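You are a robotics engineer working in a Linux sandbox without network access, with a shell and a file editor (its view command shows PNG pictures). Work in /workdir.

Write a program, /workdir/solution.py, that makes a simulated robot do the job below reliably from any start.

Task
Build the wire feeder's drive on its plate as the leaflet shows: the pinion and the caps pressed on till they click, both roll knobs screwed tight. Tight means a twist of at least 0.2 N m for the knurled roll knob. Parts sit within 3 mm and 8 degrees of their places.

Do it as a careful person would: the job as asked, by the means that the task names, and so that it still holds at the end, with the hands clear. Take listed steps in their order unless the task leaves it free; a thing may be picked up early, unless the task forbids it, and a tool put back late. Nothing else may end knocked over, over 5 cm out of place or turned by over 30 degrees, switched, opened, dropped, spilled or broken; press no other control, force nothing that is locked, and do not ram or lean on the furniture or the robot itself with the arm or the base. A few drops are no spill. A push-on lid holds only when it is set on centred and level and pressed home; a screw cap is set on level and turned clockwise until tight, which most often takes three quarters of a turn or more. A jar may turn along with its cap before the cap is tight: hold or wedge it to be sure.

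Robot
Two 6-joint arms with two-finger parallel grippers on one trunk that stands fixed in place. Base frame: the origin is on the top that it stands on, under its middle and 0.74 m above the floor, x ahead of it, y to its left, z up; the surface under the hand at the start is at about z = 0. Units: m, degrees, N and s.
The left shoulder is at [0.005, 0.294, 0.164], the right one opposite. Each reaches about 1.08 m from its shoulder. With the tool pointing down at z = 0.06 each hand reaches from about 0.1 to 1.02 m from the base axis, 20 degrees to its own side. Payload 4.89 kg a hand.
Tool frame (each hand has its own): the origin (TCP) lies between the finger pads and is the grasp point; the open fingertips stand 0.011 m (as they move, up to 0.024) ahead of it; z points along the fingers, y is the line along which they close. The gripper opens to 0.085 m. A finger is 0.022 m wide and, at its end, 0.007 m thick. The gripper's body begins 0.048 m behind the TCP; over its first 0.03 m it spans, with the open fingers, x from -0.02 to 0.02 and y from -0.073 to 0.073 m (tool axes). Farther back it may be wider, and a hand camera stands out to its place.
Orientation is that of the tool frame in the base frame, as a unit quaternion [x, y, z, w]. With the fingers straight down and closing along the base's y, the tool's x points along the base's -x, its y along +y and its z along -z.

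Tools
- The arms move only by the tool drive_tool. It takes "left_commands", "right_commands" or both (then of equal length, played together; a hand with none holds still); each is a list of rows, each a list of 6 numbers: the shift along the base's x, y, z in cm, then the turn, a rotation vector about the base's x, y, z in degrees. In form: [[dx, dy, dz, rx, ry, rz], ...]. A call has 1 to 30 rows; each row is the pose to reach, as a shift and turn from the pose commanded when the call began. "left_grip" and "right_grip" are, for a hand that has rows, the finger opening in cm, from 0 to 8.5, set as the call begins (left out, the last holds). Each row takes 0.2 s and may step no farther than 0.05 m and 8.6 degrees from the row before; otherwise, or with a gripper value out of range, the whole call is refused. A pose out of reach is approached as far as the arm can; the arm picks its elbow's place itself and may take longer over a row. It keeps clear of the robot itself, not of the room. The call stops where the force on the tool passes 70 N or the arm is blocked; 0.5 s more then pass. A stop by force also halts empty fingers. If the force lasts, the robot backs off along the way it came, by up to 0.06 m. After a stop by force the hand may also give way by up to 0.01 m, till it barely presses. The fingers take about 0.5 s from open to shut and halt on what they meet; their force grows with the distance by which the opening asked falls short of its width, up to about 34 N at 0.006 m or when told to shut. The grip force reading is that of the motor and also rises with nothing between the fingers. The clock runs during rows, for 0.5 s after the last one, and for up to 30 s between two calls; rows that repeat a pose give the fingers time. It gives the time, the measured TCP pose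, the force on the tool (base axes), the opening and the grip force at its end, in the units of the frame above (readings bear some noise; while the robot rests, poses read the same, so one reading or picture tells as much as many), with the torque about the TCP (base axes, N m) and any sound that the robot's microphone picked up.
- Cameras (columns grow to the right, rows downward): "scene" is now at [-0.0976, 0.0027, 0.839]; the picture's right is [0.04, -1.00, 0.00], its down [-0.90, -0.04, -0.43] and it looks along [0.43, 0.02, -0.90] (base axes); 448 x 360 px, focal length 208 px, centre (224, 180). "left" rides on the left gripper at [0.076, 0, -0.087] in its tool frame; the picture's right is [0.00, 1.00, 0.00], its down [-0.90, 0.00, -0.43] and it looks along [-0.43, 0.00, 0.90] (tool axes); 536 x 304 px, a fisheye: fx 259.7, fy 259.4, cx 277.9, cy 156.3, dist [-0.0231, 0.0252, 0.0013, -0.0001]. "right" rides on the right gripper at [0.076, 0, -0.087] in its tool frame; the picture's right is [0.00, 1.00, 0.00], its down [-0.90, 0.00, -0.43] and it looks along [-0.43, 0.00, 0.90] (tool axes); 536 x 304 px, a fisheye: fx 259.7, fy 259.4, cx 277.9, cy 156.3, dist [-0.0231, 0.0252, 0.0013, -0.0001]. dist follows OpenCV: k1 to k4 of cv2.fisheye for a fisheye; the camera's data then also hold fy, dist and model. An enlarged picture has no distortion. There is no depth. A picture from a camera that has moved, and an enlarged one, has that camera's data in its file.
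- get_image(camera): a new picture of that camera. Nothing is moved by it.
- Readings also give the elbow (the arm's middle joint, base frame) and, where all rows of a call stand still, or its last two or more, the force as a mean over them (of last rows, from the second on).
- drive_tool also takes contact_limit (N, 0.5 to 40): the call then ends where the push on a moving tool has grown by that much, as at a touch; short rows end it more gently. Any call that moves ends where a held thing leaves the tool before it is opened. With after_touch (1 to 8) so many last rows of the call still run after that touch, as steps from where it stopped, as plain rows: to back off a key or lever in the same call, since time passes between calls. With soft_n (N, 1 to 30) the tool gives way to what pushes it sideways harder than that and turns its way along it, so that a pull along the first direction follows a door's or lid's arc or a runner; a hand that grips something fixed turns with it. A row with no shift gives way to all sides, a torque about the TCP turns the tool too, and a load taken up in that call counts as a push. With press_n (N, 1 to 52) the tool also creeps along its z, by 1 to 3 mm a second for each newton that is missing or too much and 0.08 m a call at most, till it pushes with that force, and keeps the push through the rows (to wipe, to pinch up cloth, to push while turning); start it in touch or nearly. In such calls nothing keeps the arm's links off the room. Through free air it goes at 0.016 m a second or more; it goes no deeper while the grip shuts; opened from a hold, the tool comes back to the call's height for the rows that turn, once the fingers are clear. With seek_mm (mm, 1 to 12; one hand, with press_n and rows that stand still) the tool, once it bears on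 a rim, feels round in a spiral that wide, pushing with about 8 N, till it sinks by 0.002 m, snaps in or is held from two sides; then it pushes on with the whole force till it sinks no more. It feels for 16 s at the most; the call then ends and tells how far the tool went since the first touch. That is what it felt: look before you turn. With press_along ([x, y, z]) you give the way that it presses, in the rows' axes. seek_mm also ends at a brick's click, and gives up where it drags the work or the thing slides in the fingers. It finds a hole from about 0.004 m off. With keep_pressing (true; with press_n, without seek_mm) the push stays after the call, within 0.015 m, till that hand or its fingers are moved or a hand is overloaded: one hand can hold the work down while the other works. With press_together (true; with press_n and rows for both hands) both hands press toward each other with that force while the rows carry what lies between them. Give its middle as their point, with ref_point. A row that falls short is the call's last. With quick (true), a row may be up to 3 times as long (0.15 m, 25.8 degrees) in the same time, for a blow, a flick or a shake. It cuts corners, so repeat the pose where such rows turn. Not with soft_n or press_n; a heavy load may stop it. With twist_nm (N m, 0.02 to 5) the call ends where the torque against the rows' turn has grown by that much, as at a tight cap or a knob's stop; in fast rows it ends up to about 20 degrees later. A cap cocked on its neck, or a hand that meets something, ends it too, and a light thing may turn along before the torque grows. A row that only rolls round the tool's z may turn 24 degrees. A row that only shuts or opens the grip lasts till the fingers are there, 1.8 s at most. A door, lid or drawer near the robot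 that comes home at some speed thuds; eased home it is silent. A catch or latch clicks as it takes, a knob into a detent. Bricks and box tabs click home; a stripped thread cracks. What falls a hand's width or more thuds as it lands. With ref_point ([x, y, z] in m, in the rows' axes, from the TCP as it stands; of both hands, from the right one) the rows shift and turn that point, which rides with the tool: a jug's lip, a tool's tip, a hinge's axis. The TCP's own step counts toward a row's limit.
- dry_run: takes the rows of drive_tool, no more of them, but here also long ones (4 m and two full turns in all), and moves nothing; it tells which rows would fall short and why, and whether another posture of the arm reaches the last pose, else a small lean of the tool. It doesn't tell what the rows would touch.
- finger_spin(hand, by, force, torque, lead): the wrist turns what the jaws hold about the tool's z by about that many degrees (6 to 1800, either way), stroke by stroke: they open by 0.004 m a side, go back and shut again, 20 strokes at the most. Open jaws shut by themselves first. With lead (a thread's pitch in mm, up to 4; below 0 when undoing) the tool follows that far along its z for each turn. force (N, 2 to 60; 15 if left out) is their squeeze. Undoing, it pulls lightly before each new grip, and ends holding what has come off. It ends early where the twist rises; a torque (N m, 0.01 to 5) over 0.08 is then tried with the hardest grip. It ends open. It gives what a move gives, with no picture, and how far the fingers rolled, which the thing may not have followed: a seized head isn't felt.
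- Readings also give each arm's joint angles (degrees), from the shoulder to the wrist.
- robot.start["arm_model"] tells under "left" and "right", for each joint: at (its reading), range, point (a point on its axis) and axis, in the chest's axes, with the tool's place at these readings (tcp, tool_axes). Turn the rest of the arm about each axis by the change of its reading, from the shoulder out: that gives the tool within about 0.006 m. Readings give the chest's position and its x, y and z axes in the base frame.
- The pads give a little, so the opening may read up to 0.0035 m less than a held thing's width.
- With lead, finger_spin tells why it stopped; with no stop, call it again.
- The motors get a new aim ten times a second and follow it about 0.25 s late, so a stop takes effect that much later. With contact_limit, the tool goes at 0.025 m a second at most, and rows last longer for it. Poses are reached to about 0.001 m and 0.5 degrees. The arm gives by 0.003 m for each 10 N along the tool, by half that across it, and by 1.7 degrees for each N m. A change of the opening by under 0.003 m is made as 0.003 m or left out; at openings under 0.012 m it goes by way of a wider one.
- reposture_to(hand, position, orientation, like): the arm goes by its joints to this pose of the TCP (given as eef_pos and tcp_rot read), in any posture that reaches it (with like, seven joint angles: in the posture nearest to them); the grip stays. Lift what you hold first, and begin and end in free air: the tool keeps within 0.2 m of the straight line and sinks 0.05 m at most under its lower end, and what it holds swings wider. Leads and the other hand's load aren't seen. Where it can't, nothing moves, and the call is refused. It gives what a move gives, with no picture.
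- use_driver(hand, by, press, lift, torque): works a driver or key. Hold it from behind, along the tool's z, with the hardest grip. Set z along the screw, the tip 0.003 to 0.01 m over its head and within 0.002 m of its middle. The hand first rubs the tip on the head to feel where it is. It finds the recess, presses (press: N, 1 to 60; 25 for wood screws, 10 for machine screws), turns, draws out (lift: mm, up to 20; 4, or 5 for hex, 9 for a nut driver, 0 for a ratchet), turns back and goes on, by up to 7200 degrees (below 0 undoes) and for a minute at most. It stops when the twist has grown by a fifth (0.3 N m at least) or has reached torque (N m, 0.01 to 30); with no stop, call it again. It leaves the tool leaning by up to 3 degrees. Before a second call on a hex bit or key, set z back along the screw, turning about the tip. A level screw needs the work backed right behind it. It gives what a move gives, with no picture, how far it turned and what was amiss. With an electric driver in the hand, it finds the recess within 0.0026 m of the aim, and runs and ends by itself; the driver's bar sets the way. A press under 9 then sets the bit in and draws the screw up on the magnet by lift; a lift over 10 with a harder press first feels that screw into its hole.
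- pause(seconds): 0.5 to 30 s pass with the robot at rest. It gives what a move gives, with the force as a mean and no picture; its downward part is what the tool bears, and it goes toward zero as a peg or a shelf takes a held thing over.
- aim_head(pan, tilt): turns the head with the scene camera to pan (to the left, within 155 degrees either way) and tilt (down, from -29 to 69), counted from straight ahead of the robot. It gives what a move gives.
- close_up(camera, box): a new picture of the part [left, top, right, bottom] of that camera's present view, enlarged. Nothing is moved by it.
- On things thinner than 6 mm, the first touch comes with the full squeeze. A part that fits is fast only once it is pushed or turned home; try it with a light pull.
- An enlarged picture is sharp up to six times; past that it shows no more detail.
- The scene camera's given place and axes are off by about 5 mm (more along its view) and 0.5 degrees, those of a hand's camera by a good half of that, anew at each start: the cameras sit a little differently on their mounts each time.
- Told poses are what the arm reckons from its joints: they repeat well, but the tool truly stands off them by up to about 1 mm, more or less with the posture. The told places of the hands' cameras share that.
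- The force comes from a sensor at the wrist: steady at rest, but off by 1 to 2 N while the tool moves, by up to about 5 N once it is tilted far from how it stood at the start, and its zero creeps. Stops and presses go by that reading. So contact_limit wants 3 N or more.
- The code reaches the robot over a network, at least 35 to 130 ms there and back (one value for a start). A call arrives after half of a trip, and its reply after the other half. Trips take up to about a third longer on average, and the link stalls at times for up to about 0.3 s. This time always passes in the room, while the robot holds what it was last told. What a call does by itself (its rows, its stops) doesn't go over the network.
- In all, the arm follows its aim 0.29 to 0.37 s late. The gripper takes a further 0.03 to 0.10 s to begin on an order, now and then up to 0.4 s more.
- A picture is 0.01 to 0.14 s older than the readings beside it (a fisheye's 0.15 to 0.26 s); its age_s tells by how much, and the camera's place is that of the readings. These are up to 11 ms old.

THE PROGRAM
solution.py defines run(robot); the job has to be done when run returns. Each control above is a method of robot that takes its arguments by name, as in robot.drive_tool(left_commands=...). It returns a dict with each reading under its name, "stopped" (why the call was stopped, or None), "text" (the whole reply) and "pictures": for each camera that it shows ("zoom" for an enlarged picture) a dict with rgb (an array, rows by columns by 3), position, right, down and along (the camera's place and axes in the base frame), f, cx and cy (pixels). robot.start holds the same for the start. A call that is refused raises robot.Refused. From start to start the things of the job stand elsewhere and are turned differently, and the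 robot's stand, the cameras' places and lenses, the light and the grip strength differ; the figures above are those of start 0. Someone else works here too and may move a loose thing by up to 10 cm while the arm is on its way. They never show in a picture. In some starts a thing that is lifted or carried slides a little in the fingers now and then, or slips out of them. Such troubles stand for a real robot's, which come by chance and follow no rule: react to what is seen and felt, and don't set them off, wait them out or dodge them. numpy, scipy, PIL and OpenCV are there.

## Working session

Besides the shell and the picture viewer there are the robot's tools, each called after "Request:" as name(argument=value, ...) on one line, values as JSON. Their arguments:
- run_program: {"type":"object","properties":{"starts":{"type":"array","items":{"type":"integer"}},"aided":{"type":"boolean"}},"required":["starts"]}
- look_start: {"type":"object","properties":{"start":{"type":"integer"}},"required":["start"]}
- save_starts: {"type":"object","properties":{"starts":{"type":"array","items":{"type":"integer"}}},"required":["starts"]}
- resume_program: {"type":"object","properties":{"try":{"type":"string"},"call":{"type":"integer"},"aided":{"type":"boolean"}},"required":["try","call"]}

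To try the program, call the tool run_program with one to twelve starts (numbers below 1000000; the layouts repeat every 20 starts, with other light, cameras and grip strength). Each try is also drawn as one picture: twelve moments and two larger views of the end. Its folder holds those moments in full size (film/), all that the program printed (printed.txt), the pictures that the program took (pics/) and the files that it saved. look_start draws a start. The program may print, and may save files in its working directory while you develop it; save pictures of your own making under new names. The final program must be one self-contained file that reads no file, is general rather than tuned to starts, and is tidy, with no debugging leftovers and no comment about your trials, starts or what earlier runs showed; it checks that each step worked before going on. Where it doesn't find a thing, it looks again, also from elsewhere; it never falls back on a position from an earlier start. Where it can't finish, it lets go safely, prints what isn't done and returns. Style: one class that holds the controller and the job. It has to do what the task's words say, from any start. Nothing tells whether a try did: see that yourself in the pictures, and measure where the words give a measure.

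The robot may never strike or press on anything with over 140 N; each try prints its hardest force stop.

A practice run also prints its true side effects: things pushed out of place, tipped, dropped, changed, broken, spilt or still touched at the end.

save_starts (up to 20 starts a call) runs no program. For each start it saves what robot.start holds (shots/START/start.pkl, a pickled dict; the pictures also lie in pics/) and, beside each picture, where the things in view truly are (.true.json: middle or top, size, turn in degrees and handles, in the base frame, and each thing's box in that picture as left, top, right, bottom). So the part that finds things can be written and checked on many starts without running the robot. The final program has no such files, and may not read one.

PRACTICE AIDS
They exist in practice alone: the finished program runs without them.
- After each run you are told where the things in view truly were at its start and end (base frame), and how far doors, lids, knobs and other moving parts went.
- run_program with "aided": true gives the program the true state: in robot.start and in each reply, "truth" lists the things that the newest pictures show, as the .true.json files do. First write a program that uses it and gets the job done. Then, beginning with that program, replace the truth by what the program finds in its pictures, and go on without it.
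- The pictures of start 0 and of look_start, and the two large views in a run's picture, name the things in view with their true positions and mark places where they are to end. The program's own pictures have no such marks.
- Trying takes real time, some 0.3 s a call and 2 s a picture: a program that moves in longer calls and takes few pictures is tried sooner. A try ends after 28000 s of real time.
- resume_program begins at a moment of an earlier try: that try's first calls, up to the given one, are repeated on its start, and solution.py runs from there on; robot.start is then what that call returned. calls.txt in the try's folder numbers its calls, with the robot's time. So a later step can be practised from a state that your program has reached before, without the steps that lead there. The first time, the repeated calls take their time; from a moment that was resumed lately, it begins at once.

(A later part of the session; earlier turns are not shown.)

```bash
cd /workdir; cat solution.py; cat runs/010_start18/printed.txt | head -200
```

```text
import sys,time; sys.path.insert(0,'/workdir')
from main import *
import measure,pickle
NAMES={'motor pinion':PINION,'roll gear':GEAR,'inlet wire guide':INLET,'centre wire guide':CENTRE,'outlet wire guide':OUTLET,'left pressure arm':LEFT_ARM,'right pressure arm':RIGHT_ARM,'spring tensioner':SPRING,'grooved feed roll':FEED_ROLL,'plain pressure roll':PRESSURE_ROLL,'knurled roll knob':KNOB,'axle cap':AXLE_CAP,'pivot cap':PIVOT_CAP}
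def run(robot):
    b=WireDriveBuilder(robot); t0=time.time(); n=[0]
    def show(h,tag):
        l=b.state; extra=[x for x in l['text'].split('\n') if not x.startswith(('left','right','chest','head','time'))]
        print('  ',tag,'t',l['time_s'],'p',l[h+'_eef_pos'],'F',l[h+'_ft_force'],'T',l[h+'_ft_torque'],'w',l[h+'_gripper_width'],l[h+'_gripper_force'],l['stopped'],extra)
    def save(view,items,tag):
        im=None
        for body,fr,oth in items: im=measure.draw(view,body,fr,oth,1,im)
        n[0]+=1; cv2.imwrite(f'o{n[0]:03d}_{tag}.png',im[::-1,::-1])
    for t in robot.start['truth']:
        k=NAMES[t['name']]; f=flat(*t['centre'][:2],0,t['yaw']); f[:2,3]-=(f[:3,:3]@k.middle)[:2]
        b.loose.append(Record(kind=k,frame=f))
    b.loose+=[Record(kind=k,frame=flat(x,y,0)) for k,x,y in ((KNOB,0.273,-0.318),(AXLE_CAP,0.521,-0.258))]
    for h in SIDE: b.plate[h]=flat(0.322,0.004,0.066,-90); b.park(h)
    for h in SIDE: b.calibrate(h); b.park(h)
    print('real',time.time()-t0)
    pickle.dump((b.plate,b.mount_error),open('cal.pkl','wb'))
    for seat in SEATS[:16]:
        k=seat.kind
        goal=b.plate['left']@seat.frame
        part=min((p for p in b.loose if p.kind is k),key=lambda p:np.linalg.norm(p.frame[:3,3]-goal[:3,3]) if k is not KNOB else p.frame[1,3])
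        h='left' if part.frame[1,3]>0 else 'right'; b.park(OTHER[h]); print(seat.name,h,'real',round(time.time()-t0))
        goal=b.plate[h]@seat.frame
        for t in b.state['truth']:
            f=flat(*t['centre'][:2],0,t['yaw']); f[:2,3]-=(f[:3,:3]@k.middle)[:2]
            if NAMES[t['name']] is k and t['centre'][2]<0.03 and np.linalg.norm(f[:3,3]-part.frame[:3,3])<0.11: part.frame=f
        opts=[]
        for hold in k.grips:
            op=hold.width+0.008
            rel=np.arange(0,360,10) if hold.closing is None else (hold.closing-90,hold.closing+90)
            picks=[(a,b.holding_stance(h,part.frame,hold,yaw_of(part.frame)+a)) for a in rel]
            picks=[(a,s,b.room(s,op,b.obstacles(h,part))) for a,s in picks]
            puts=[(a,b.holding_stance(h,goal,hold,yaw_of(goal)+a)) for a in rel]
            puts=[(a,s,b.room(s,hold.width+0.004,b.obstacles(h,part))) for a,s in puts]
            for a,s,r in picks:
                for c,u,q in puts:
                    if k.symmetry is None or (a-c)%k.symmetry==0:
                        w1,w2=abs(s[3]-b.heading(h,s)),abs(u[3]-b.heading(h,u))
                        if max(w1,w2)<165: opts.append((min(r,0.006)*1000+2*min(q,0.004)*1000-w1/100-w2/100,hold,s,u,r,q,c-a))
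        opts.sort(key=lambda o:-o[0])
        for o in opts[:40]:
            _,hold,s,u,r,q,tw=o
            if b.reaches(h,b.raised(b.here(h),CARRY_HEIGHT),b.raised(s,CARRY_HEIGHT),s): break
        else: print('unreachable'); continue
        print('  plan',s.round(3),u.round(3),round(r*1000,1),round(q*1000,1))
        up=np.array([0,0,1,0,0.])
        b.travel(h,s+up*0.045,OPEN)
        mid=moved(part.frame,k.middle); v=b.close_up(h,mid,k.radius*2+0.03); oth=v.hand+b.obstacles(h,part)
        f,sc=search(v,k.body,part.frame,0.008,0.001,(0,),oth)
        f,ql=fit(v,k.body,f,(5,5,0.5,0,0,5 if k.symmetry else 0),(2,1.2,0.8,0.6),oth); save(v,[(k.body,f,oth)],'look')
        print('  look',round(sc,2),round(ql,2),((f-part.frame)[:3,3]*1000).round(2),round(yaw_of(f)-yaw_of(part.frame),2))
        if ql<0.3: print('lost'); continue
        s=b.holding_stance(h,f,hold,s[3]+yaw_of(f)-yaw_of(part.frame)); part.frame=f
        b.move(h,s+up*0.03,opening=hold.width+0.008)
        b.move(h,s,step=0.005,contact_limit=6); b.settle(h,s); show(h,'down')
        b.set_grip(h,0); show(h,'grip')
        rel=inverse(b.tool(h))@part.frame
        gframe=goal@flat(0,0,0,yaw_of(part.frame)-s[3]+u[3]-yaw_of(goal)) if k.symmetry is None else goal@flat(0,0,0,tw)
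        def aim(rel,plate,lift):
            g=plate@inverse(b.plate[h])@gframe; T=g@inverse(rel)
            yaw=b.unwound(h,T[:3,3],np.degrees(np.arctan2(-T[0,1],T[1,1]))) if k.symmetry else u[3]
            off=frame_of(stance((0,0,0),yaw))[:3,:3]@rel[:3,3]
            return stance(g[:3,3]-off+(0,0,lift),yaw)
        hover=max(seat.entry,0.0)+0.005
        b.travel(h,aim(rel,b.plate[h],hover)); show(h,'hover')
        f0=b.tool(h)@rel
        v=b.close_up(h,moved(f0,k.middle),0.11)
        f,ql=fit(v,k.body,f0,(2,2,2,2,2,3 if k.symmetry else 0),(2,1.2,0.8,0.6),v.hand)
        f2,_=fit(v,k.body,f0,(2,2,0.01,0,0,3 if k.symmetry else 0),(2,1.2,0.8,0.6),v.hand)
        oth=v.hand+[(k.body,f)]+b.assembly(h)
        pl,qp=fit(v,PLATE,b.plate[h],(0.7,0.7,0.4,0.05,0.05,0.15),(1.2,0.8,0.6),oth); save(v,[(k.body,f,v.hand),(PLATE,pl,oth)],'held')
        dd=lambda f:((inverse(b.tool(h))@f)[:3,3]-rel[:3,3])*1000
        print('  held',round(ql,2),dd(f).round(2),Rotation.from_matrix((inverse(f0)@f)[:3,:3]).as_rotvec(degrees=True).round(1),'fixz',dd(f2).round(2),'plate',round(qp,2),(((pl-b.plate[h])@seat.frame)[:3,3]*1000).round(2))
        rel=inverse(b.tool(h))@f2
        tg=aim(rel,pl,hover); b.settle(h,tg); show(h,'aimed'); home=aim(rel,pl,0)
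        if k.fastening is None:
            b.move(h,home-up*0.001,step=0.002,contact_limit=6); show(h,'in %.1f'%((b.here(h)[2]-home[2])*1000))
        elif k.fastening=='press':
            b.move(h,home-up*0.001,step=0.002,contact_limit=5); show(h,'in %.1f'%((b.here(h)[2]-home[2])*1000))
            for F in (10,20,30):
                b.drive(h,np.zeros((8,6)),press_n=F); show(h,'press %d %.1f'%(F,(b.here(h)[2]-home[2])*1000))
        else:
            b.move(h,home-up*0.001,step=0.002,contact_limit=4); show(h,'in %.1f'%((b.here(h)[2]-home[2])*1000))
            for i in range(3):
                b.call('finger_spin',hand=h,by=720,force=20,torque=0.3,lead=1.25); show(h,'spin %.1f'%((b.here(h)[2]-home[2])*1000)); print(b.state['text'][-400:])
                if b.state['stopped']: break
        b.set_grip(h,hold.width+0.004); show(h,'open')
        b.move(h,b.here(h)+up*0.05); b.set_grip(h,0.06)
        v=b.close_up(h,moved(goal,k.middle),0.1); oth=v.hand+b.assembly(h)+[(PLATE,pl)]
        f,ql=fit(v,k.body,goal,(0.5,0.5,3,2,2,3 if k.symmetry else 0),(2,1.2,0.8,0.6),oth); save(v,[(k.body,f,oth)],'put')
        print('  put',round(ql,2),((inverse(goal)@f)[:3,3]*1000).round(2),Rotation.from_matrix((inverse(goal)@f)[:3,:3]).as_rotvec(degrees=True).round(1))
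        b.fitted.append(seat); b.loose=[p for p in b.loose if p is not part]
left calib 0.63 [320.2   1.5  69.8] -90.03
left calib 0.66 [318.    1.1  69.9] -90.08
left calib 0.78 [317.9   2.4  69.4] -90.04
left calib 0.65 [319.5   1.   70. ] -90.03
left plate [318.82   0.91  65.79] -89.76 [-0.0006 -0.0005] mount [-1.24 -1.23  3.84] [ 0.06  0.14 -0.26] views [[0.06, -0.07, 0.08], [-0.06, 0.02, 0.02], [-0.05, 0.07, -0.13], [0.06, -0.03, 0.04]]
right calib 0.66 [318.1   2.4  70.4] -89.85
right calib 0.76 [319.5   3.   69.9] -89.74
right calib 0.73 [3.141e+02 3.000e-01 6.910e+01] -89.73
right calib 0.63 [316.4  -3.8  69.7] -89.79
right plate [318.54  -0.7   65.67] -89.85 [-0.0005 -0.0003] mount [-2.31 -0.27  4.7 ] [-0.11 -0.21 -0.01] views [[0.05, -0.04, 0.03], [-0.02, 0.03, 0.0], [-0.03, -0.04, 0.07], [-0.0, 0.05, -0.1]]
real 59.6162474155426
motor pinion left real 60
  plan [ 1.45e-01  6.00e-02  3.60e-02 -5.90e+01  0.00e+00] [ 2.6900e-01  1.0000e-03  1.0200e-01 -4.9759e+01  0.0000e+00] 25.5 8.1
  look 0.59 0.31 [-2.7   5.37 -0.06] -0.0
   down t 56.9 p [0.1415, 0.0655, 0.0352] F [-0.6, -0.1, 0.1] T [0.02, -0.09, 0.01] w 0.03 0.0 None []
   grip t 58.3 p [0.1415, 0.0655, 0.0352] F [-0.1, -0.2, 0.8] T [0.04, -0.02, 0.0] w 0.0216 38.4 None []
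   hover t 61.0 p [0.2685, 0.001, 0.1258] F [-0.1, 0.0, -0.1] T [0.01, -0.03, 0.01] w 0.0216 38.5 None []
  held 0.27 [0.24 0.77 0.29] [-0.4 -0.5  0. ] fixz [0.44 0.99 0.01] plate 0.72 [-0.6  -0.16 -0.33]
   aimed t 65.4 p [0.2666, -0.0001, 0.1263] F [-0.5, -0.2, -0.1] T [0.04, -0.08, -0.01] w 0.0216 38.5 None []
   in 20.8 t 67.0 p [0.2667, -0.0001, 0.1215] F [0.0, -0.1, 1.3] T [0.02, -0.01, 0.01] w 0.0216 39.0 stopped in row 5 (left hand): the force on the tool changed by as much as was asked; the commanded pose now lies on the row's line, as far along as the tool got ["stopped in row 5 (left hand): the force on the tool changed by as much as was asked; the commanded pose now lies on the row's line, as far along as the tool got"]
   press 10 20.7 t 69.3 p [0.2667, -0.0002, 0.1214] F [-1.3, 1.6, 8.6] T [0.1, 0.02, 0.02] w 0.0216 38.9 None []
   press 20 20.0 t 71.7 p [0.2675, -0.0011, 0.1207] F [-0.8, 1.7, 20.1] T [0.05, 0.0, 0.03] w 0.0216 38.6 None []
   press 30 20.0 t 74.0 p [0.2676, -0.0012, 0.1207] F [-2.8, 0.7, 30.0] T [0.06, -0.03, 0.01] w 0.0216 38.8 None []
   open t 76.2 p [0.2676, -0.0012, 0.1208] F [0.3, 0.1, 1.0] T [0.0, 0.02, 0.01] w 0.0264 0.0 None []
  put 0.24 [-0.    0.05  0.75] [-0.1 -0.1  0. ]
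left roll gear left real 109
  plan [ 4.73e-01  1.02e-01  2.50e-02 -2.60e+01  0.00e+00] [ 2.9000e-01  3.8000e-02  9.1000e-02 -8.9759e+01  0.0000e+00] 24.8 2.5
  look 0.56 0.78 [-0.52  0.36  0.13] -0.0
   down t 91.4 p [0.4717, 0.1022, 0.0251] F [0.3, -0.3, 0.9] T [0.05, 0.03, 0.0] w 0.0472 0.2 None []
   grip t 93.3 p [0.472, 0.1026, 0.0252] F [-0.5, 0.0, 0.4] T [0.04, -0.05, -0.02] w 0.0393 38.7 None []
   hover t 97.3 p [0.2902, 0.0392, 0.128] F [-0.1, 0.2, 0.0] T [-0.02, -0.04, 0.01] w 0.0393 38.5 None []
  held 0.65 [0.48 0.7  0.51] [ 0.4  0.1 -0. ] fixz [0.87 0.71 0.  ] plate 0.81 [-0.16  0.27 -0.42]
   aimed t 101.5 p [0.2893, 0.0382, 0.1284] F [0.2, 0.4, 0.1] T [-0.04, 0.03, -0.01] w 0.0393 38.9 None []
   in 0.8 t 106.5 p [0.2893, 0.0392, 0.0913] F [-0.5, -0.5, 0.7] T [0.11, -0.09, 0.01] w 0.0393 38.0 stopped in row 21 (left hand): the force on the tool changed by as much as was asked; the commanded pose now lies on the row's line, as far along as the tool got ["stopped in row 21 (left hand): the force on the tool changed by as much as was asked; the commanded pose now lies on the row's line, as far along as the tool got"]
   open t 107.6 p [0.2893, 0.0392, 0.0912] F [-0.7, -0.6, 0.5] T [0.1, -0.11, 0.0] w 0.0432 0.1 None []
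  put 0.59 [-0.07 -0.23 -0.18] [ 0.2 -1.1  0. ]
right roll gear right real 137
  plan [ 3.11e-01 -1.72e-01  2.50e-02  3.60e+01  0.00e+00] [ 2.9000e-01 -3.8000e-02  9.0000e-02  9.0154e+01  0.0000e+00] 8.0 2.5
  look 0.04 0.03 [-4.33  5.88 -0.  ] 0.0
lost
outlet guide right real 140
  plan [ 1.62e-01 -1.81e-01  3.60e-02 -6.70e+01  0.00e+00] [ 3.1000e-01 -8.0000e-02  1.0200e-01  9.0154e+01  0.0000e+00] 30.0 7.1
  look 0.79 0.77 [ 0.08 -1.56 -0.04] 0.49
   down t 132.0 p [0.1617, -0.1827, 0.0365] F [0.1, -1.1, 0.7] T [0.16, 0.0, -0.01] w 0.0241 0.0 None []
   grip t 133.8 p [0.1616, -0.1818, 0.0365] F [0.0, -0.6, 0.5] T [0.1, 0.0, 0.0] w 0.016 38.5 None []
   hover t 140.8 p [0.3097, -0.0809, 0.1122] F [-0.1, -0.6, -0.1] T [0.08, 0.0, 0.01] w 0.016 38.9 None []
  held 0.85 [ 1.12 -0.4   1.27] [0.  0.4 0.5] fixz [ 1.76 -0.41 -0.  ] plate 0.62 [-0.32  0.11 -0.01]
   aimed t 142.4 p [0.3098, -0.0792, 0.1127] F [0.0, -1.0, -0.2] T [0.15, 0.0, 0.0] w 0.016 38.5 None []
   in 0.2 t 144.5 p [0.3101, -0.0799, 0.1024] F [0.1, -1.9, 0.9] T [0.07, 0.06, 0.0] w 0.016 39.1 stopped in row 8 (right hand): the force on the tool changed by as much as was asked; the commanded pose now lies on the row's line, as far along as the tool got ["stopped in row 8 (right hand): the force on the tool changed by as much as was asked; the commanded pose now lies on the row's line, as far along as the tool got"]
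   open t 145.9 p [0.3101, -0.0799, 0.1024] F [0.3, -0.9, 0.7] T [0.13, 0.04, 0.0] w 0.02 0.0 None []
  put 0.96 [-0.18 -0.05 -0.39] [ 0.1 -0.1  0.3]
centre guide right real 163
  plan [ 1.81e-01 -3.10e-02  3.70e-02  9.70e+01  0.00e+00] [ 3.1000e-01 -1.0000e-03  1.0300e-01  9.0154e+01  0.0000e+00] 5.7 3.0
  look 0.87 0.94 [ 0.42 -0.26  0.06] 0.28
   down t 159.8 p [0.182, -0.0311, 0.0379] F [0.2, -0.4, 0.4] T [0.05, 0.01, 0.0] w 0.02 0.1 None []
   grip t 161.1 p [0.182, -0.0311, 0.0379] F [0.2, -0.4, 1.0] T [0.06, 0.01, 0.0] w 0.012 38.5 None []
   hover t 164.1 p [0.31, -0.0007, 0.1136] F [0.4, -0.8, -0.3] T [0.11, 0.05, 0.01] w 0.012 38.6 None []
  held 0.86 [ 0.62 -1.   -0.61] [-0.   0.   0.5] fixz [ 0.26 -1.04  0.  ] plate 0.71 [ 0.04 -0.19 -0.25]
   aimed t 168.3 p [0.31, -0.0007, 0.1128] F [0.4, -1.0, -0.1] T [0.15, 0.05, 0.0] w 0.012 38.6 None []
   in 0.9 t 170.5 p [0.3099, -0.0005, 0.1042] F [0.7, -1.2, 1.0] T [0.17, 0.04, 0.0] w 0.012 38.1 stopped in row 8 (right hand): the force on the tool changed by as much as was asked; the commanded pose now lies on the row's line, as far along as the tool got ["stopped in row 8 (right hand): the force on the tool changed by as much as was asked; the commanded pose now lies on the row's line, as far along as the tool got"]
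   open t 171.8 p [0.3099, -0.0005, 0.1042] F [0.7, -1.1, 0.8] T [0.15, 0.09, 0.01] w 0.016 0.0 None []
  put 0.98 [ 0.12 -0.15  0.78] [ 0.3  0.4 -0.1]
inlet guide left real 185
unreachable
left pressure arm left real 185
  plan [  0.449   0.227   0.036 -10.      0.   ] [ 3.6200e-01  1.9000e-02  1.0200e-01 -3.9759e+01  0.0000e+00] 30.0 7.0
  look 0.76 0.7 [ 0.23  0.54 -0.19] 0.05
   down t 191.9 p [0.4497, 0.2276, 0.0359] F [-0.3, -0.4, 0.5] T [0.07, -0.05, 0.02] w 0.0283 0.1 None []
   grip t 193.3 p [0.4497, 0.2275, 0.036] F [-0.3, -0.3, 0.7] T [0.04, -0.05, 0.0] w 0.0196 38.9 None []
   hover t 196.4 p [0.3624, 0.0189, 0.1392] F [0.1, -0.3, -0.1] T [0.04, 0.0, 0.01] w 0.0196 39.1 None []
  held 0.81 [0.22 0.53 0.45] [ 0.5 -0.1  0.8] fixz [ 0.35  0.43 -0.  ] plate 0.75 [ 0.49 -0.35 -0.18]
   aimed t 200.8 p [0.3623, 0.0173, 0.1397] F [-0.1, 0.3, -0.2] T [-0.06, -0.03, 0.01] w 0.0196 39.1 None []
   in 0.5 t 205.8 p [0.3628, 0.0175, 0.102] F [-0.7, -0.5, 0.7] T [-0.01, -0.09, 0.01] w 0.0196 39.1 stopped in row 22 (left hand): the force on the tool changed by as much as was asked; the commanded pose now lies on the row's line, as far along as the tool got ["stopped in row 22 (left hand): the force on the tool changed by as much as was asked; the commanded pose now lies on the row's line, as far along as the tool got"]
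   open t 207.2 p [0.3628, 0.0174, 0.102] F [-0.3, -0.3, 0.7] T [0.05, -0.04, 0.01] w 0.0237 0.0 None []
  put 0.78 [0.16 0.61 0.07] [-0.5 -0.1 -0.1]
right pressure arm right real 214
  plan [ 0.422 -0.161  0.035 24.     0.   ] [ 0.344 -0.082  0.1   20.154  0.   ] 13.1 5.7
  look 0.8 0.81 [ 0.25 -0.73 -0.41] -0.35
   down t 226.4 p [0.4222, -0.1622, 0.0342] F [0.2, -1.7, 0.7] T [0.24, 0.03, -0.01] w 0.0279 0.1 None []
   grip t 227.9 p [0.4222, -0.1622, 0.0343] F [0.3, -1.8, 1.0] T [0.25, 0.06, 0.0] w 0.0196 39.1 None []
   hover t 230.6 p [0.3443, -0.082, 0.1386] F [-0.3, 0.0, -0.6] T [0.0, -0.05, 0.01] w 0.0196 38.5 None []
  held 0.78 [ 0.11 -1.56  0.39] [0.7 0.6 1.3] fixz [ 0.5  -1.76 -0.  ] plate 0.68 [ 0.38 -0.74 -0.17]
   aimed t 234.9 p [0.3433, -0.0812, 0.138] F [0.2, -1.3, -0.4] T [0.17, 0.03, 0.0] w 0.0196 39.2 None []
   in -0.1 t 240.1 p [0.3433, -0.082, 0.1002] F [0.2, 0.4, 1.4] T [-0.05, 0.01, 0.01] w 0.0196 38.7 None []
   open t 241.4 p [0.343, -0.082, 0.0994] F [-0.8, -1.1, 1.3] T [0.21, -0.03, 0.01] w 0.0237 0.2 None []
  put 0.82 [ 1.12  0.54 -0.94] [-0.3  0.6  0.5]
left spring tensioner left real 256
  plan [0.358 0.406 0.033 4.    0.   ] [0.38  0.083 0.099 0.241 0.   ] 18.4 4.1
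  look 0.71 0.76 [-0.6   0.57 -0.02] 0.08
   down t 259.5 p [0.3574, 0.4068, 0.0335] F [0.0, -0.5, 0.2] T [0.09, -0.02, 0.0] w 0.026 0.0 None []
   grip t 260.8 p [0.3564, 0.4067, 0.0337] F [0.1, -0.6, 0.5] T [0.09, 0.01, 0.0] w 0.0179 38.8 None []
   hover t 264.9 p [0.3788, 0.0823, 0.1109] F [-0.9, 0.3, 3.5] T [0.04, 0.03, 0.0] w 0.0179 38.6 None []
  held 0.62 [0.52 0.16 0.51] [-0.1  0.2 -0.6] fixz [ 0.93  0.11 -0.01] plate 0.76 [0.48 0.18 0.07]
   aimed t 269.2 p [0.3806, 0.0822, 0.1093] F [-0.4, 0.3, -0.4] T [-0.05, -0.06, -0.01] w 0.0179 39.0 None []
   in 3.3 t 271.2 p [0.3804, 0.0827, 0.1029] F [-0.9, -1.1, 0.9] T [0.01, -0.04, -0.01] w 0.0179 39.1 stopped in row 7 (left hand): the force on the tool changed by as much as was asked; the commanded pose now lies on the row's line, as far along as the tool got ["stopped in row 7 (left hand): the force on the tool changed by as much as was asked; the commanded pose now lies on the row's line, as far along as the tool got"]
   open t 272.6 p [0.3804, 0.0827, 0.1028] F [-0.7, -0.7, 0.8] T [0.09, -0.11, 0.01] w 0.0216 0.1 None []
  put 0.83 [-0.17 -0.03  0.43] [-1.7 -0.   1. ]
right spring tensioner right real 291
  plan [ 0.41  -0.413  0.033 27.     0.   ] [ 0.38  -0.082  0.099  0.154  0.   ] 30.0 4.1
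  look 0.7 0.66 [ 0.29 -0.6  -0.04] 0.48
   down t 285.8 p [0.4108, -0.4138, 0.0335] F [0.2, -1.1, 0.8] T [0.17, 0.03, 0.01] w 0.0264 0.1 None []
   grip t 287.3 p [0.4109, -0.4138, 0.0337] F [0.0, -0.6, 1.2] T [0.06, 0.0, 0.0] w 0.0179 38.9 None []
   hover t 291.4 p [0.38, -0.0809, 0.1099] F [0.3, -0.6, 0.1] T [0.1, 0.04, 0.0] w 0.0179 39.0 None []
  held 0.6 [ 0.57 -0.35  0.35] [-0.6  0.   1.1] fixz [ 0.52 -0.35  0.  ] plate 0.75 [-0.22  0.4  -0.11]
   aimed t 293.0 p [0.3802, -0.0809, 0.1089] F [0.2, -1.2, 0.7] T [0.16, 0.04, 0.01] w 0.0179 39.0 None []
   in 0.6 t 295.1 p [0.3799, -0.0818, 0.0998] F [0.7, -0.6, 1.6] T [0.11, 0.08, 0.0] w 0.0179 38.6 stopped in row 7 (right hand): the force on the tool changed by as much as was asked; the commanded pose now lies on the row's line, as far along as the tool got ["stopped in row 7 (right hand): the force on the tool changed by as much as was asked; the commanded pose now lies on the row's line, as far along as the tool got"]
   open t 296.5 p [0.3799, -0.0819, 0.0997] F [0.4, -0.6, 0.8] T [0.11, 0.05, 0.0] w 0.0216 0.1 None []
  put 0.8 [ 0.4   0.05 -0.01] [-1.4  0.7 -1.1]
left feed roll left real 314
  plan [ 0.315  0.238  0.026 -8.     0.   ] [ 2.9000e-01  3.8000e-02  1.0200e-01 -8.9759e+01  0.0000e+00] 22.1 0.6
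  look 0.72 0.74 [ 0.05  0.56 -0.25] 0.0
   down t 315.0 p [0.3154, 0.2389, 0.026] F [-0.4, -0.2, 0.1] T [0.03, -0.07, 0.0] w 0.0472 0.0 None []
   grip t 316.9 p [0.3148, 0.2389, 0.0257] F [-0.8, 0.1, 0.9] T [-0.04, -0.08, -0.01] w 0.0387 38.4 None []
   hover t 321.3 p [0.2906, 0.0386, 0.1296] F [0.5, 0.2, -0.7] T [-0.01, 0.05, 0.02] w 0.0387 38.5 None []
  held 0.88 [0.51 0.74 1.16] [ 0.4 -0.4 -0. ] fixz [ 1.4   0.79 -0.  ] plate 0.76 [-0.18  0.15 -0.34]
   aimed t 325.6 p [0.2904, 0.0378, 0.129] F [-0.3, -0.6, -1.0] T [0.09, -0.06, 0.0] w 0.0387 38.7 None []
   in 0.3 t 330.1 p [0.2898, 0.0376, 0.1017] F [-0.4, 0.3, 0.7] T [0.01, -0.01, 0.02] w 0.0387 38.5 stopped in row 17 (left hand): the force on the tool changed by as much as was asked; the commanded pose now lies on the row's line, as far along as the tool got ["stopped in row 17 (left hand): the force on the tool changed by as much as was asked; the commanded pose now lies on the row's line, as far along as the tool got"]
   open t 331.4 p [0.2898, 0.0376, 0.1016] F [-0.3, -0.1, 0.6] T [0.02, -0.06, 0.02] w 0.0428 0.0 None []
  put 0.88 [ 0.06 -0.24 -0.38] [ 0.5  0.2 -0. ]
right feed roll right real 366
  plan [ 0.347 -0.25   0.026 11.     0.   ] [ 2.9000e-01 -3.8000e-02  1.0100e-01  9.0154e+01  0.0000e+00] 11.6 0.6
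  look 0.76 0.8 [ 0.27 -0.79 -0.27] 0.0
   down t 350.3 p [0.3464, -0.2509, 0.0258] F [0.3, 0.0, 0.5] T [0.02, 0.04, -0.02] w 0.0472 0.1 None []
   grip t 351.7 p [0.3464, -0.2508, 0.0258] F [0.0, -1.5, 0.1] T [0.24, -0.04, -0.01] w 0.038 38.9 None []
   hover t 356.0 p [0.2906, -0.0395, 0.1292] F [-0.8, -1.4, 0.1] T [0.21, -0.1, 0.0] w 0.038 39.0 None []
  held 0.83 [ 0.53 -0.12  0.92] [-0.7  1.2 -0. ] fixz [ 0.71  0.62 -0.  ] plate 0.71 [-0.27 -0.2  -0.2 ]
   aimed t 360.3 p [0.2906, -0.0396, 0.1285] F [-0.2, -1.4, -0.9] T [0.21, -0.03, -0.01] w 0.038 38.6 None []
   in 17.3 t 362.3 p [0.2909, -0.0396, 0.1188] F [0.6, -1.2, 0.5] T [0.15, 0.06, -0.01] w 0.038 38.9 stopped in row 7 (right hand): the force on the tool changed by as much as was asked; the commanded pose now lies on the row's line, as far along as the tool got ["stopped in row 7 (right hand): the force on the tool changed by as much as was asked; the commanded pose now lies on the row's line, as far along as the tool got"]
   open t 363.5 p [0.291, -0.0392, 0.119] F [0.6, -0.3, 0.9] T [0.06, 0.08, -0.01] w 0.0436 0.1 None []
  put 0.46 [-0.07 -0.    0.98] [-0.  -0.3 -0. ]
left pressure roll left real 409
  plan [0.321 0.316 0.026 7.    0.   ] [ 0.33   0.039  0.102 20.241  0.   ] 30.0 2.0
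  look 0.91 0.87 [-0.06  1.05 -0.2 ] -0.0
   down t 382.2 p [0.3215, 0.3172, 0.0254] F [0.0, -0.4, 0.6] T [0.06, -0.01, 0.0] w 0.046 0.0 None []
   grip t 383.5 p [0.3215, 0.3172, 0.0255] F [-0.5, -0.3, 1.5] T [0.09, -0.01, 0.0] w 0.0384 38.1 None []
   hover t 387.1 p [0.3303, 0.039, 0.1293] F [-0.3, -0.2, -0.7] T [0.02, -0.06, 0.01] w 0.0384 38.7 None []
  held 0.92 [-0.57  0.42  1.13] [ 0.5  0.2 -0. ] fixz [0.35 0.35 0.  ] plate 0.8 [ 0.26  0.22 -0.37]
   aimed t 391.3 p [0.3322, 0.0398, 0.1288] F [-0.8, -0.3, -0.5] T [0.04, -0.13, 0.01] w 0.0384 38.2 None []
   in 0.6 t 395.5 p [0.331, 0.039, 0.1017] F [-0.5, 0.4, 3.8] T [0.05, -0.01, 0.03] w 0.0384 38.6 None []
   open t 396.6 p [0.3311, 0.0387, 0.1005] F [0.2, -0.1, 1.1] T [0.01, 0.0, 0.01] w 0.0424 0.0 None []
  put 0.91 [-0.23  0.28  0.47] [-0.6 -0.5  0. ]
right pressure roll right real 437
  plan [ 0.345 -0.319  0.026 -8.     0.   ] [ 0.33  -0.038  0.102  0.154  0.   ] 30.0 0.1
  look 0.92 0.88 [ 0.27 -0.75 -0.2 ] 0.0
   down t 412.4 p [0.3451, -0.3196, 0.0258] F [-0.1, -1.6, 1.1] T [0.26, -0.01, 0.0] w 0.0464 0.1 None []
   grip t 413.7 p [0.3451, -0.3196, 0.0257] F [0.0, -1.5, 0.8] T [0.22, -0.01, 0.0] w 0.0384 38.5 None []
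   hover t 417.5 p [0.3296, -0.0384, 0.1295] F [0.2, -0.7, -0.4] T [0.13, 0.03, 0.0] w 0.0384 38.7 None []
  held 0.85 [-0.34 -0.92  1.47] [ 0.6 -0.1 -0. ] fixz [ 0.77 -1.04 -0.  ] plate 0.74 [ 0.08 -0.66 -0.22]
   aimed t 421.8 p [0.3306, -0.0374, 0.1298] F [0.5, -0.9, -0.1] T [0.15, 0.07, -0.02] w 0.0384 39.1 None []
   in 0.3 t 425.8 p [0.3305, -0.0377, 0.1016] F [0.8, -0.3, 0.6] T [0.08, 0.1, -0.01] w 0.0384 38.2 stopped in row 16 (right hand): the force on the tool changed by as much as was asked; the commanded pose now lies on the row's line, as far along as the tool got ["stopped in row 16 (right hand): the force on the tool changed by as much as was asked; the commanded pose now lies on the row's line, as far along as the tool got"]
   open t 426.9 p [0.3305, -0.0377, 0.1015] F [0.5, -0.5, 1.0] T [0.1, 0.07, -0.01] w 0.0424 0.1 None []
  put 0.93 [ 0.23  0.25 -0.43] [-0.1  0.3  0. ]
left roll knob right real 459
unreachable
right roll knob right real 468
unreachable
```

```bash
cd /workdir; cat sheet.py; ls runs/010_start18 | head -70; rm -f tmp/a.png; python sheet.py -c 3 runs/010_start18/o00[1-9]*.png; cat dev.py measure.py build.py
```

```text
import sys,cv2,numpy as np,glob,os
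def sheet(files,cols=3,scale=1,rot=False,out='/workdir/tmp/a.png',label=True):
    ims=[]
    for f in files:
        im=cv2.imread(f) if isinstance(f,str) else f
        if rot: im=np.ascontiguousarray(im[::-1,::-1])
        im=cv2.resize(im,None,fx=scale,fy=scale,interpolation=cv2.INTER_CUBIC if scale>=1 else cv2.INTER_AREA)
        if label and isinstance(f,str): cv2.putText(im,os.path.basename(f)[:-4],(3,14),0,0.45,(255,0,255),1)
        ims.append(im)
    H=max(i.shape[0] for i in ims);W=max(i.shape[1] for i in ims)
    rows=(len(ims)+cols-1)//cols
    o=np.zeros((rows*H,cols*W,3),np.uint8)
    for k,i in enumerate(ims): o[k//cols*H:k//cols*H+i.shape[0],k%cols*W:k%cols*W+i.shape[1]]=i
    cv2.imwrite(out,o)
if __name__=='__main__':
    import argparse
    a=argparse.ArgumentParser();a.add_argument('f',nargs='+');a.add_argument('-c',type=int,default=3);a.add_argument('-s',type=float,default=1);a.add_argument('-r',action='store_true');a.add_argument('-o',default='/workdir/tmp/a.png')
    a=a.parse_args(); sheet(a.f,a.c,a.s,a.r,a.o)
cal.pkl
calls.txt
film
film.png
o001_look.png
o002_held.png
o003_put.png
o004_look.png
o005_held.png
o006_put.png
o007_look.png
o008_look.png
o009_held.png
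o010_put.png
o011_look.png
o012_held.png
o013_put.png
o014_look.png
o015_held.png
o016_put.png
o017_look.png
o018_held.png
o019_put.png
o020_look.png
o021_held.png
o022_put.png
o023_look.png
o024_held.png
o025_put.png
o026_look.png
o027_held.png
o028_put.png
o029_look.png
o030_held.png
o031_put.png
o032_look.png
o033_held.png
o034_put.png
o035_look.png
o036_held.png
o037_put.png
pics
printed.txt
solution.py
import numpy as np, cv2, json, pickle
from scipy.spatial.transform import Rotation as Rot
DOWN=Rot.from_quat([0,1,0,0])
def yawrot(a): return Rot.from_euler('z',a,degrees=True)*DOWN
class Cam:
    def __init__(s,p):
        s.p=np.array(p['position'],float); s.R=np.array([p['right'],p['down'],p['along']],float)
        s.f=p['f']; s.fy=p.get('fy',p['f']); s.cx=p['cx']; s.cy=p['cy']
        s.k=np.array(p['dist']) if p.get('model')=='fisheye' else None
        s.rgb=p.get('rgb')
    def proj(s,P):
        q=(np.asarray(P,float)-s.p)@s.R.T
        x,y=q[...,0]/q[...,2],q[...,1]/q[...,2]
        if s.k is not None:
            r=np.hypot(x,y)+1e-12; t=np.arctan(r); k=s.k
            d=t*(1+k[0]*t**2+k[1]*t**4+k[2]*t**6+k[3]*t**8); x,y=x*d/r,y*d/r
        return np.stack([s.f*x+s.cx,s.fy*y+s.cy],-1)
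    def ray(s,uv):
        uv=np.asarray(uv,float); x=(uv[...,0]-s.cx)/s.f; y=(uv[...,1]-s.cy)/s.fy
        if s.k is not None:
            d=np.hypot(x,y)+1e-12; t=d.copy(); k=s.k
            for _ in range(20): t=d/(1+k[0]*t**2+k[1]*t**4+k[2]*t**6+k[3]*t**8)
            x,y=x*np.tan(t)/d,y*np.tan(t)/d
        return np.stack([x,y,np.ones_like(x)],-1)@s.R
    def hit(s,uv,z):
        r=s.ray(uv); return s.p+r*((z-s.p[2])/r[...,2])[...,None]
def load(path):
    p=json.load(open(path+'.json')); p['rgb']=cv2.imread(path+'.png')[...,::-1]; return Cam(p)
class Dev:
    def __init__(s,robot):
        s.r=robot; s.last=dict(robot.start); s.log=[]
    def pose(s,h): return np.array(s.last[h+'_eef_pos']),Rot.from_quat(s.last[h+'_tcp_rot'])
    def drive(s,h,rows,grip=None,**k):
        k[h+'_commands']=[[float(x) for x in r] for r in rows]
        if grip is not None: k[h+'_grip']=grip*100
        r=s.r.drive_tool(**k); s.last.update(r); return r
    def go(s,h,P,R=None,grip=None,step=0.04,hold=1,**k):
        for _ in range(3):
            p,r=s.pose(h); d=np.array(P)-p
            w=np.zeros(3) if R is None else (R*r.inv()).as_rotvec(degrees=True)
            n=int(np.ceil(max(np.linalg.norm(d)/step,np.linalg.norm(w)/8,1)))
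            m=min(n,28)
            rows=[np.r_[d*100,w]*(i+1)/n for i in range(m)]
            out=s.drive(h,rows+[rows[-1]]*hold,grip,**k)
            if out['stopped']: print('stopped',out['stopped'])
            if m==n: return out
    def show(s,h,tag=''):
        l=s.last; print(tag,'t',l['time_s'],'p',l[h+'_eef_pos'],'q',l[h+'_tcp_rot'],'F',l[h+'_ft_force'],'T',l[h+'_ft_torque'],'w',l[h+'_gripper_width'],l[h+'_gripper_force'],l['stopped'])
    def pic(s,c): return Cam(s.r.get_image(camera=c)['pictures'][c])
    def zoom(s,c,box): return Cam(s.r.close_up(camera=c,box=[int(round(b)) for b in box])['pictures']['zoom'])
    def handcam(s,h):
        p0=s.r.start['pictures'][h]; P0=np.array(s.r.start[h+'_eef_pos']); R0=Rot.from_quat(s.r.start[h+'_tcp_rot'])
        P,R=s.pose(h); D=R*R0.inv(); q=dict(p0); q['position']=P+D.apply(np.array(p0['position'])-P0)
        for a in ('right','down','along'): q[a]=D.apply(p0[a])
        return Cam(q)
    def zoom_at(s,h,X,z=4):
        u,v=s.handcam(h).proj(X); w=min(268/z,151)
        u=np.clip(u,w,536-w); v=np.clip(v,w,304-w)
        return s.zoom(h,[u-w,v-w,u+w,v+w])

    def aim(s,h,X,yaw=0,dist=0.15,tilt=0):
        """hand camera looks straight at X"""
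        R=Rot.from_euler('z',yaw,degrees=True)*Rot.from_euler('y',-tilt,degrees=True)*DOWN
        cam=np.array(X)-R.apply([-0.43,0,0.903])*dist
        return s.go(h,cam-R.apply([0.076,0,-0.087]),R)
def ortho(c,ctr,z,W,H,res):
    """top view: up = +x, left = +y"""
    v,u=np.mgrid[0:H,0:W]
    P=np.stack([ctr[0]-(v-H/2)*res,ctr[1]-(u-W/2)*res,np.full(u.shape,z)],-1)
    uv=(c.proj(P)-0.5).astype(np.float32)
    return cv2.remap(np.ascontiguousarray(c.rgb),uv[...,0],uv[...,1],cv2.INTER_CUBIC)
def aim_pose(X,yaw,dist,tilt):
    R=Rot.from_euler('z',yaw,degrees=True)*Rot.from_euler('y',-tilt,degrees=True)*DOWN
    return np.array(X)-R.apply([-0.43,0,0.903])*dist-R.apply([0.076,0,-0.087]),R
def try_go(d,h,way):
    p,r=d.pose(h)
    rows=[[float(x) for x in np.r_[(np.array(P)-p)*100,(R*r.inv()).as_rotvec(degrees=True)]] for P,R in way]
    t=d.r.dry_run(**{h+'_commands':rows})['text']
    if 'every row' not in t: print('no:',t[:110]); return False
    for P,R in way: d.go(h,P,R)
    return True
from geo import *
import pickle, dev
from sheet import sheet
def toview(c):
    p=dict(position=c.p,right=c.R[0],down=c.R[1],along=c.R[2],f=c.f,fy=c.fy,cx=c.cx,cy=c.cy,rgb=c.rgb)
    if c.k is not None: p.update(model='fisheye',dist=c.k)
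    v=view_of(p); v.told=v.frame.copy(); return v
def draw(view,body,frame,others=(),scale=1,im=None,col=(0,0,255)):
    if im is None: im=cv2.resize(np.ascontiguousarray(view.rgb[...,::-1]),None,fx=scale,fy=scale,interpolation=cv2.INTER_CUBIC)
    idx=contour(view,body,frame,others)
    for u,v in (pixels(view,moved(frame,body.points[idx]))+0.5)*scale-0.5:
        cv2.circle(im,(int(round(u*8)),int(round(v*8))),7,col,-1,cv2.LINE_AA,3)
    return im
def tipz(w): return 11+np.sqrt(57.5**2-(w/2-5.7)**2)-44
def fingers(w):
    t=tipz(w); o=[]
    for s in (1,-1):
        y=sorted((s*w/2,s*(w/2+7.5))); o+=block(-11.2,11.2,*y,t-38,t+0.3)
        y=sorted((s*(w/2+7),s*(w/2+14))); o+=block(-11.2,11.2,*y,t-42,t-5)
        y=sorted((s*(w/2+2),s*(w/2+33))); o+=block(-18,18,*y,t-75,t-38)
    return shape(o,10)
def bundle(views,groups,build,dims,frame0,fixed=(),mount=None,free_mount=True,reaches=(4,3,2,1.5,1,0.8,0.6,0.6),dof=(1,1,1,0,0,1),dimspread=1.0,others=None,verbose=True):
    names=[k for k in dims if k not in fixed]; G=max(groups)+1
    counts=shape(build(dims)).counts
    x=np.zeros(12+len(names)+6*G)
    if mount is not None: x[6:12]=0
    m0=np.zeros(6) if mount is None else mount
    spread=np.r_[np.array([.02,.02,.01,.01,.01,.3])*(np.array(dof)+1e-6),np.array([.004]*3+[.008]*3)*(1 if free_mount else 1e-5),[dimspread*1e-3]*len(names),([.0003]*3+[.0005]*3)*G]
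    memo={}
    def unpack(x):
        key=tuple(x[12:12+len(names)])
        if key not in memo:
            d=dict(dims); d.update({k:dims[k]+v*1000 for k,v in zip(names,key)}); memo[key]=(d,shape(build(d),counts=counts))
        d,body=memo[key]
        e=x[12+len(names):].reshape(G,6)
        return d,body,nudged(frame0,x[:6]),[nudged(nudged(v.told,m0+x[6:12]),e[g]) for v,g in zip(views,groups)]
    for it,reach in enumerate(reaches):
        d,body,fr,cams=unpack(x)
        for v,c in zip(views,cams): v.frame=c
        ms=[find_edges(v,body,fr,reach*MM,[(fingers(85),v.tool)]) for v in views]
        def res(x):
            d,body,fr,cams=unpack(x); out=[]
            for m,c in zip(ms,cams):
                if m is not None: m.points=body.points[m.index]; out.append(misfit(m,fr,c))
            return np.concatenate(out)
        w=np.concatenate([m.weight for m in ms if m is not None])
        sp=spread.copy()
        if it<2: sp[12:12+len(names)]*=0.05
        x,err=solve(res,w,x,sp,max(0.12,reach/6)*MM)
    r=res(x); d,body,fr,cams=unpack(x)
    for v,c in zip(views,cams): v.frame=c
    if verbose:
        print('n',len(r),'median',np.median(np.abs(r[w>.5]))*1000,'pose',fr[:3,3].round(5),yaw_of(fr).round(2),'mount',(x[6:9]*1000).round(2),np.degrees(x[9:12]).round(3))
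        print({k:round(float(d[k]),2) for k in names})
    return d,body,fr,m0+x[6:12],x[12+len(names):].reshape(G,6)
def loadrec(path):
    rec=pickle.load(open(path,'rb'))
    for r in rec:
        r['view']=toview(r['cam']); r['view'].tool=pose(r['pose'][0],r['pose'][1].as_matrix())
    return rec
import sys
parts=[open('/workdir/geo.py').read().replace('from types import','from functools import lru_cache\nfrom types import')]+[open(f'/workdir/src/{n}.py').read() for n in sys.argv[1:]]
open('/workdir/main.py','w').write(''.join(parts))
```

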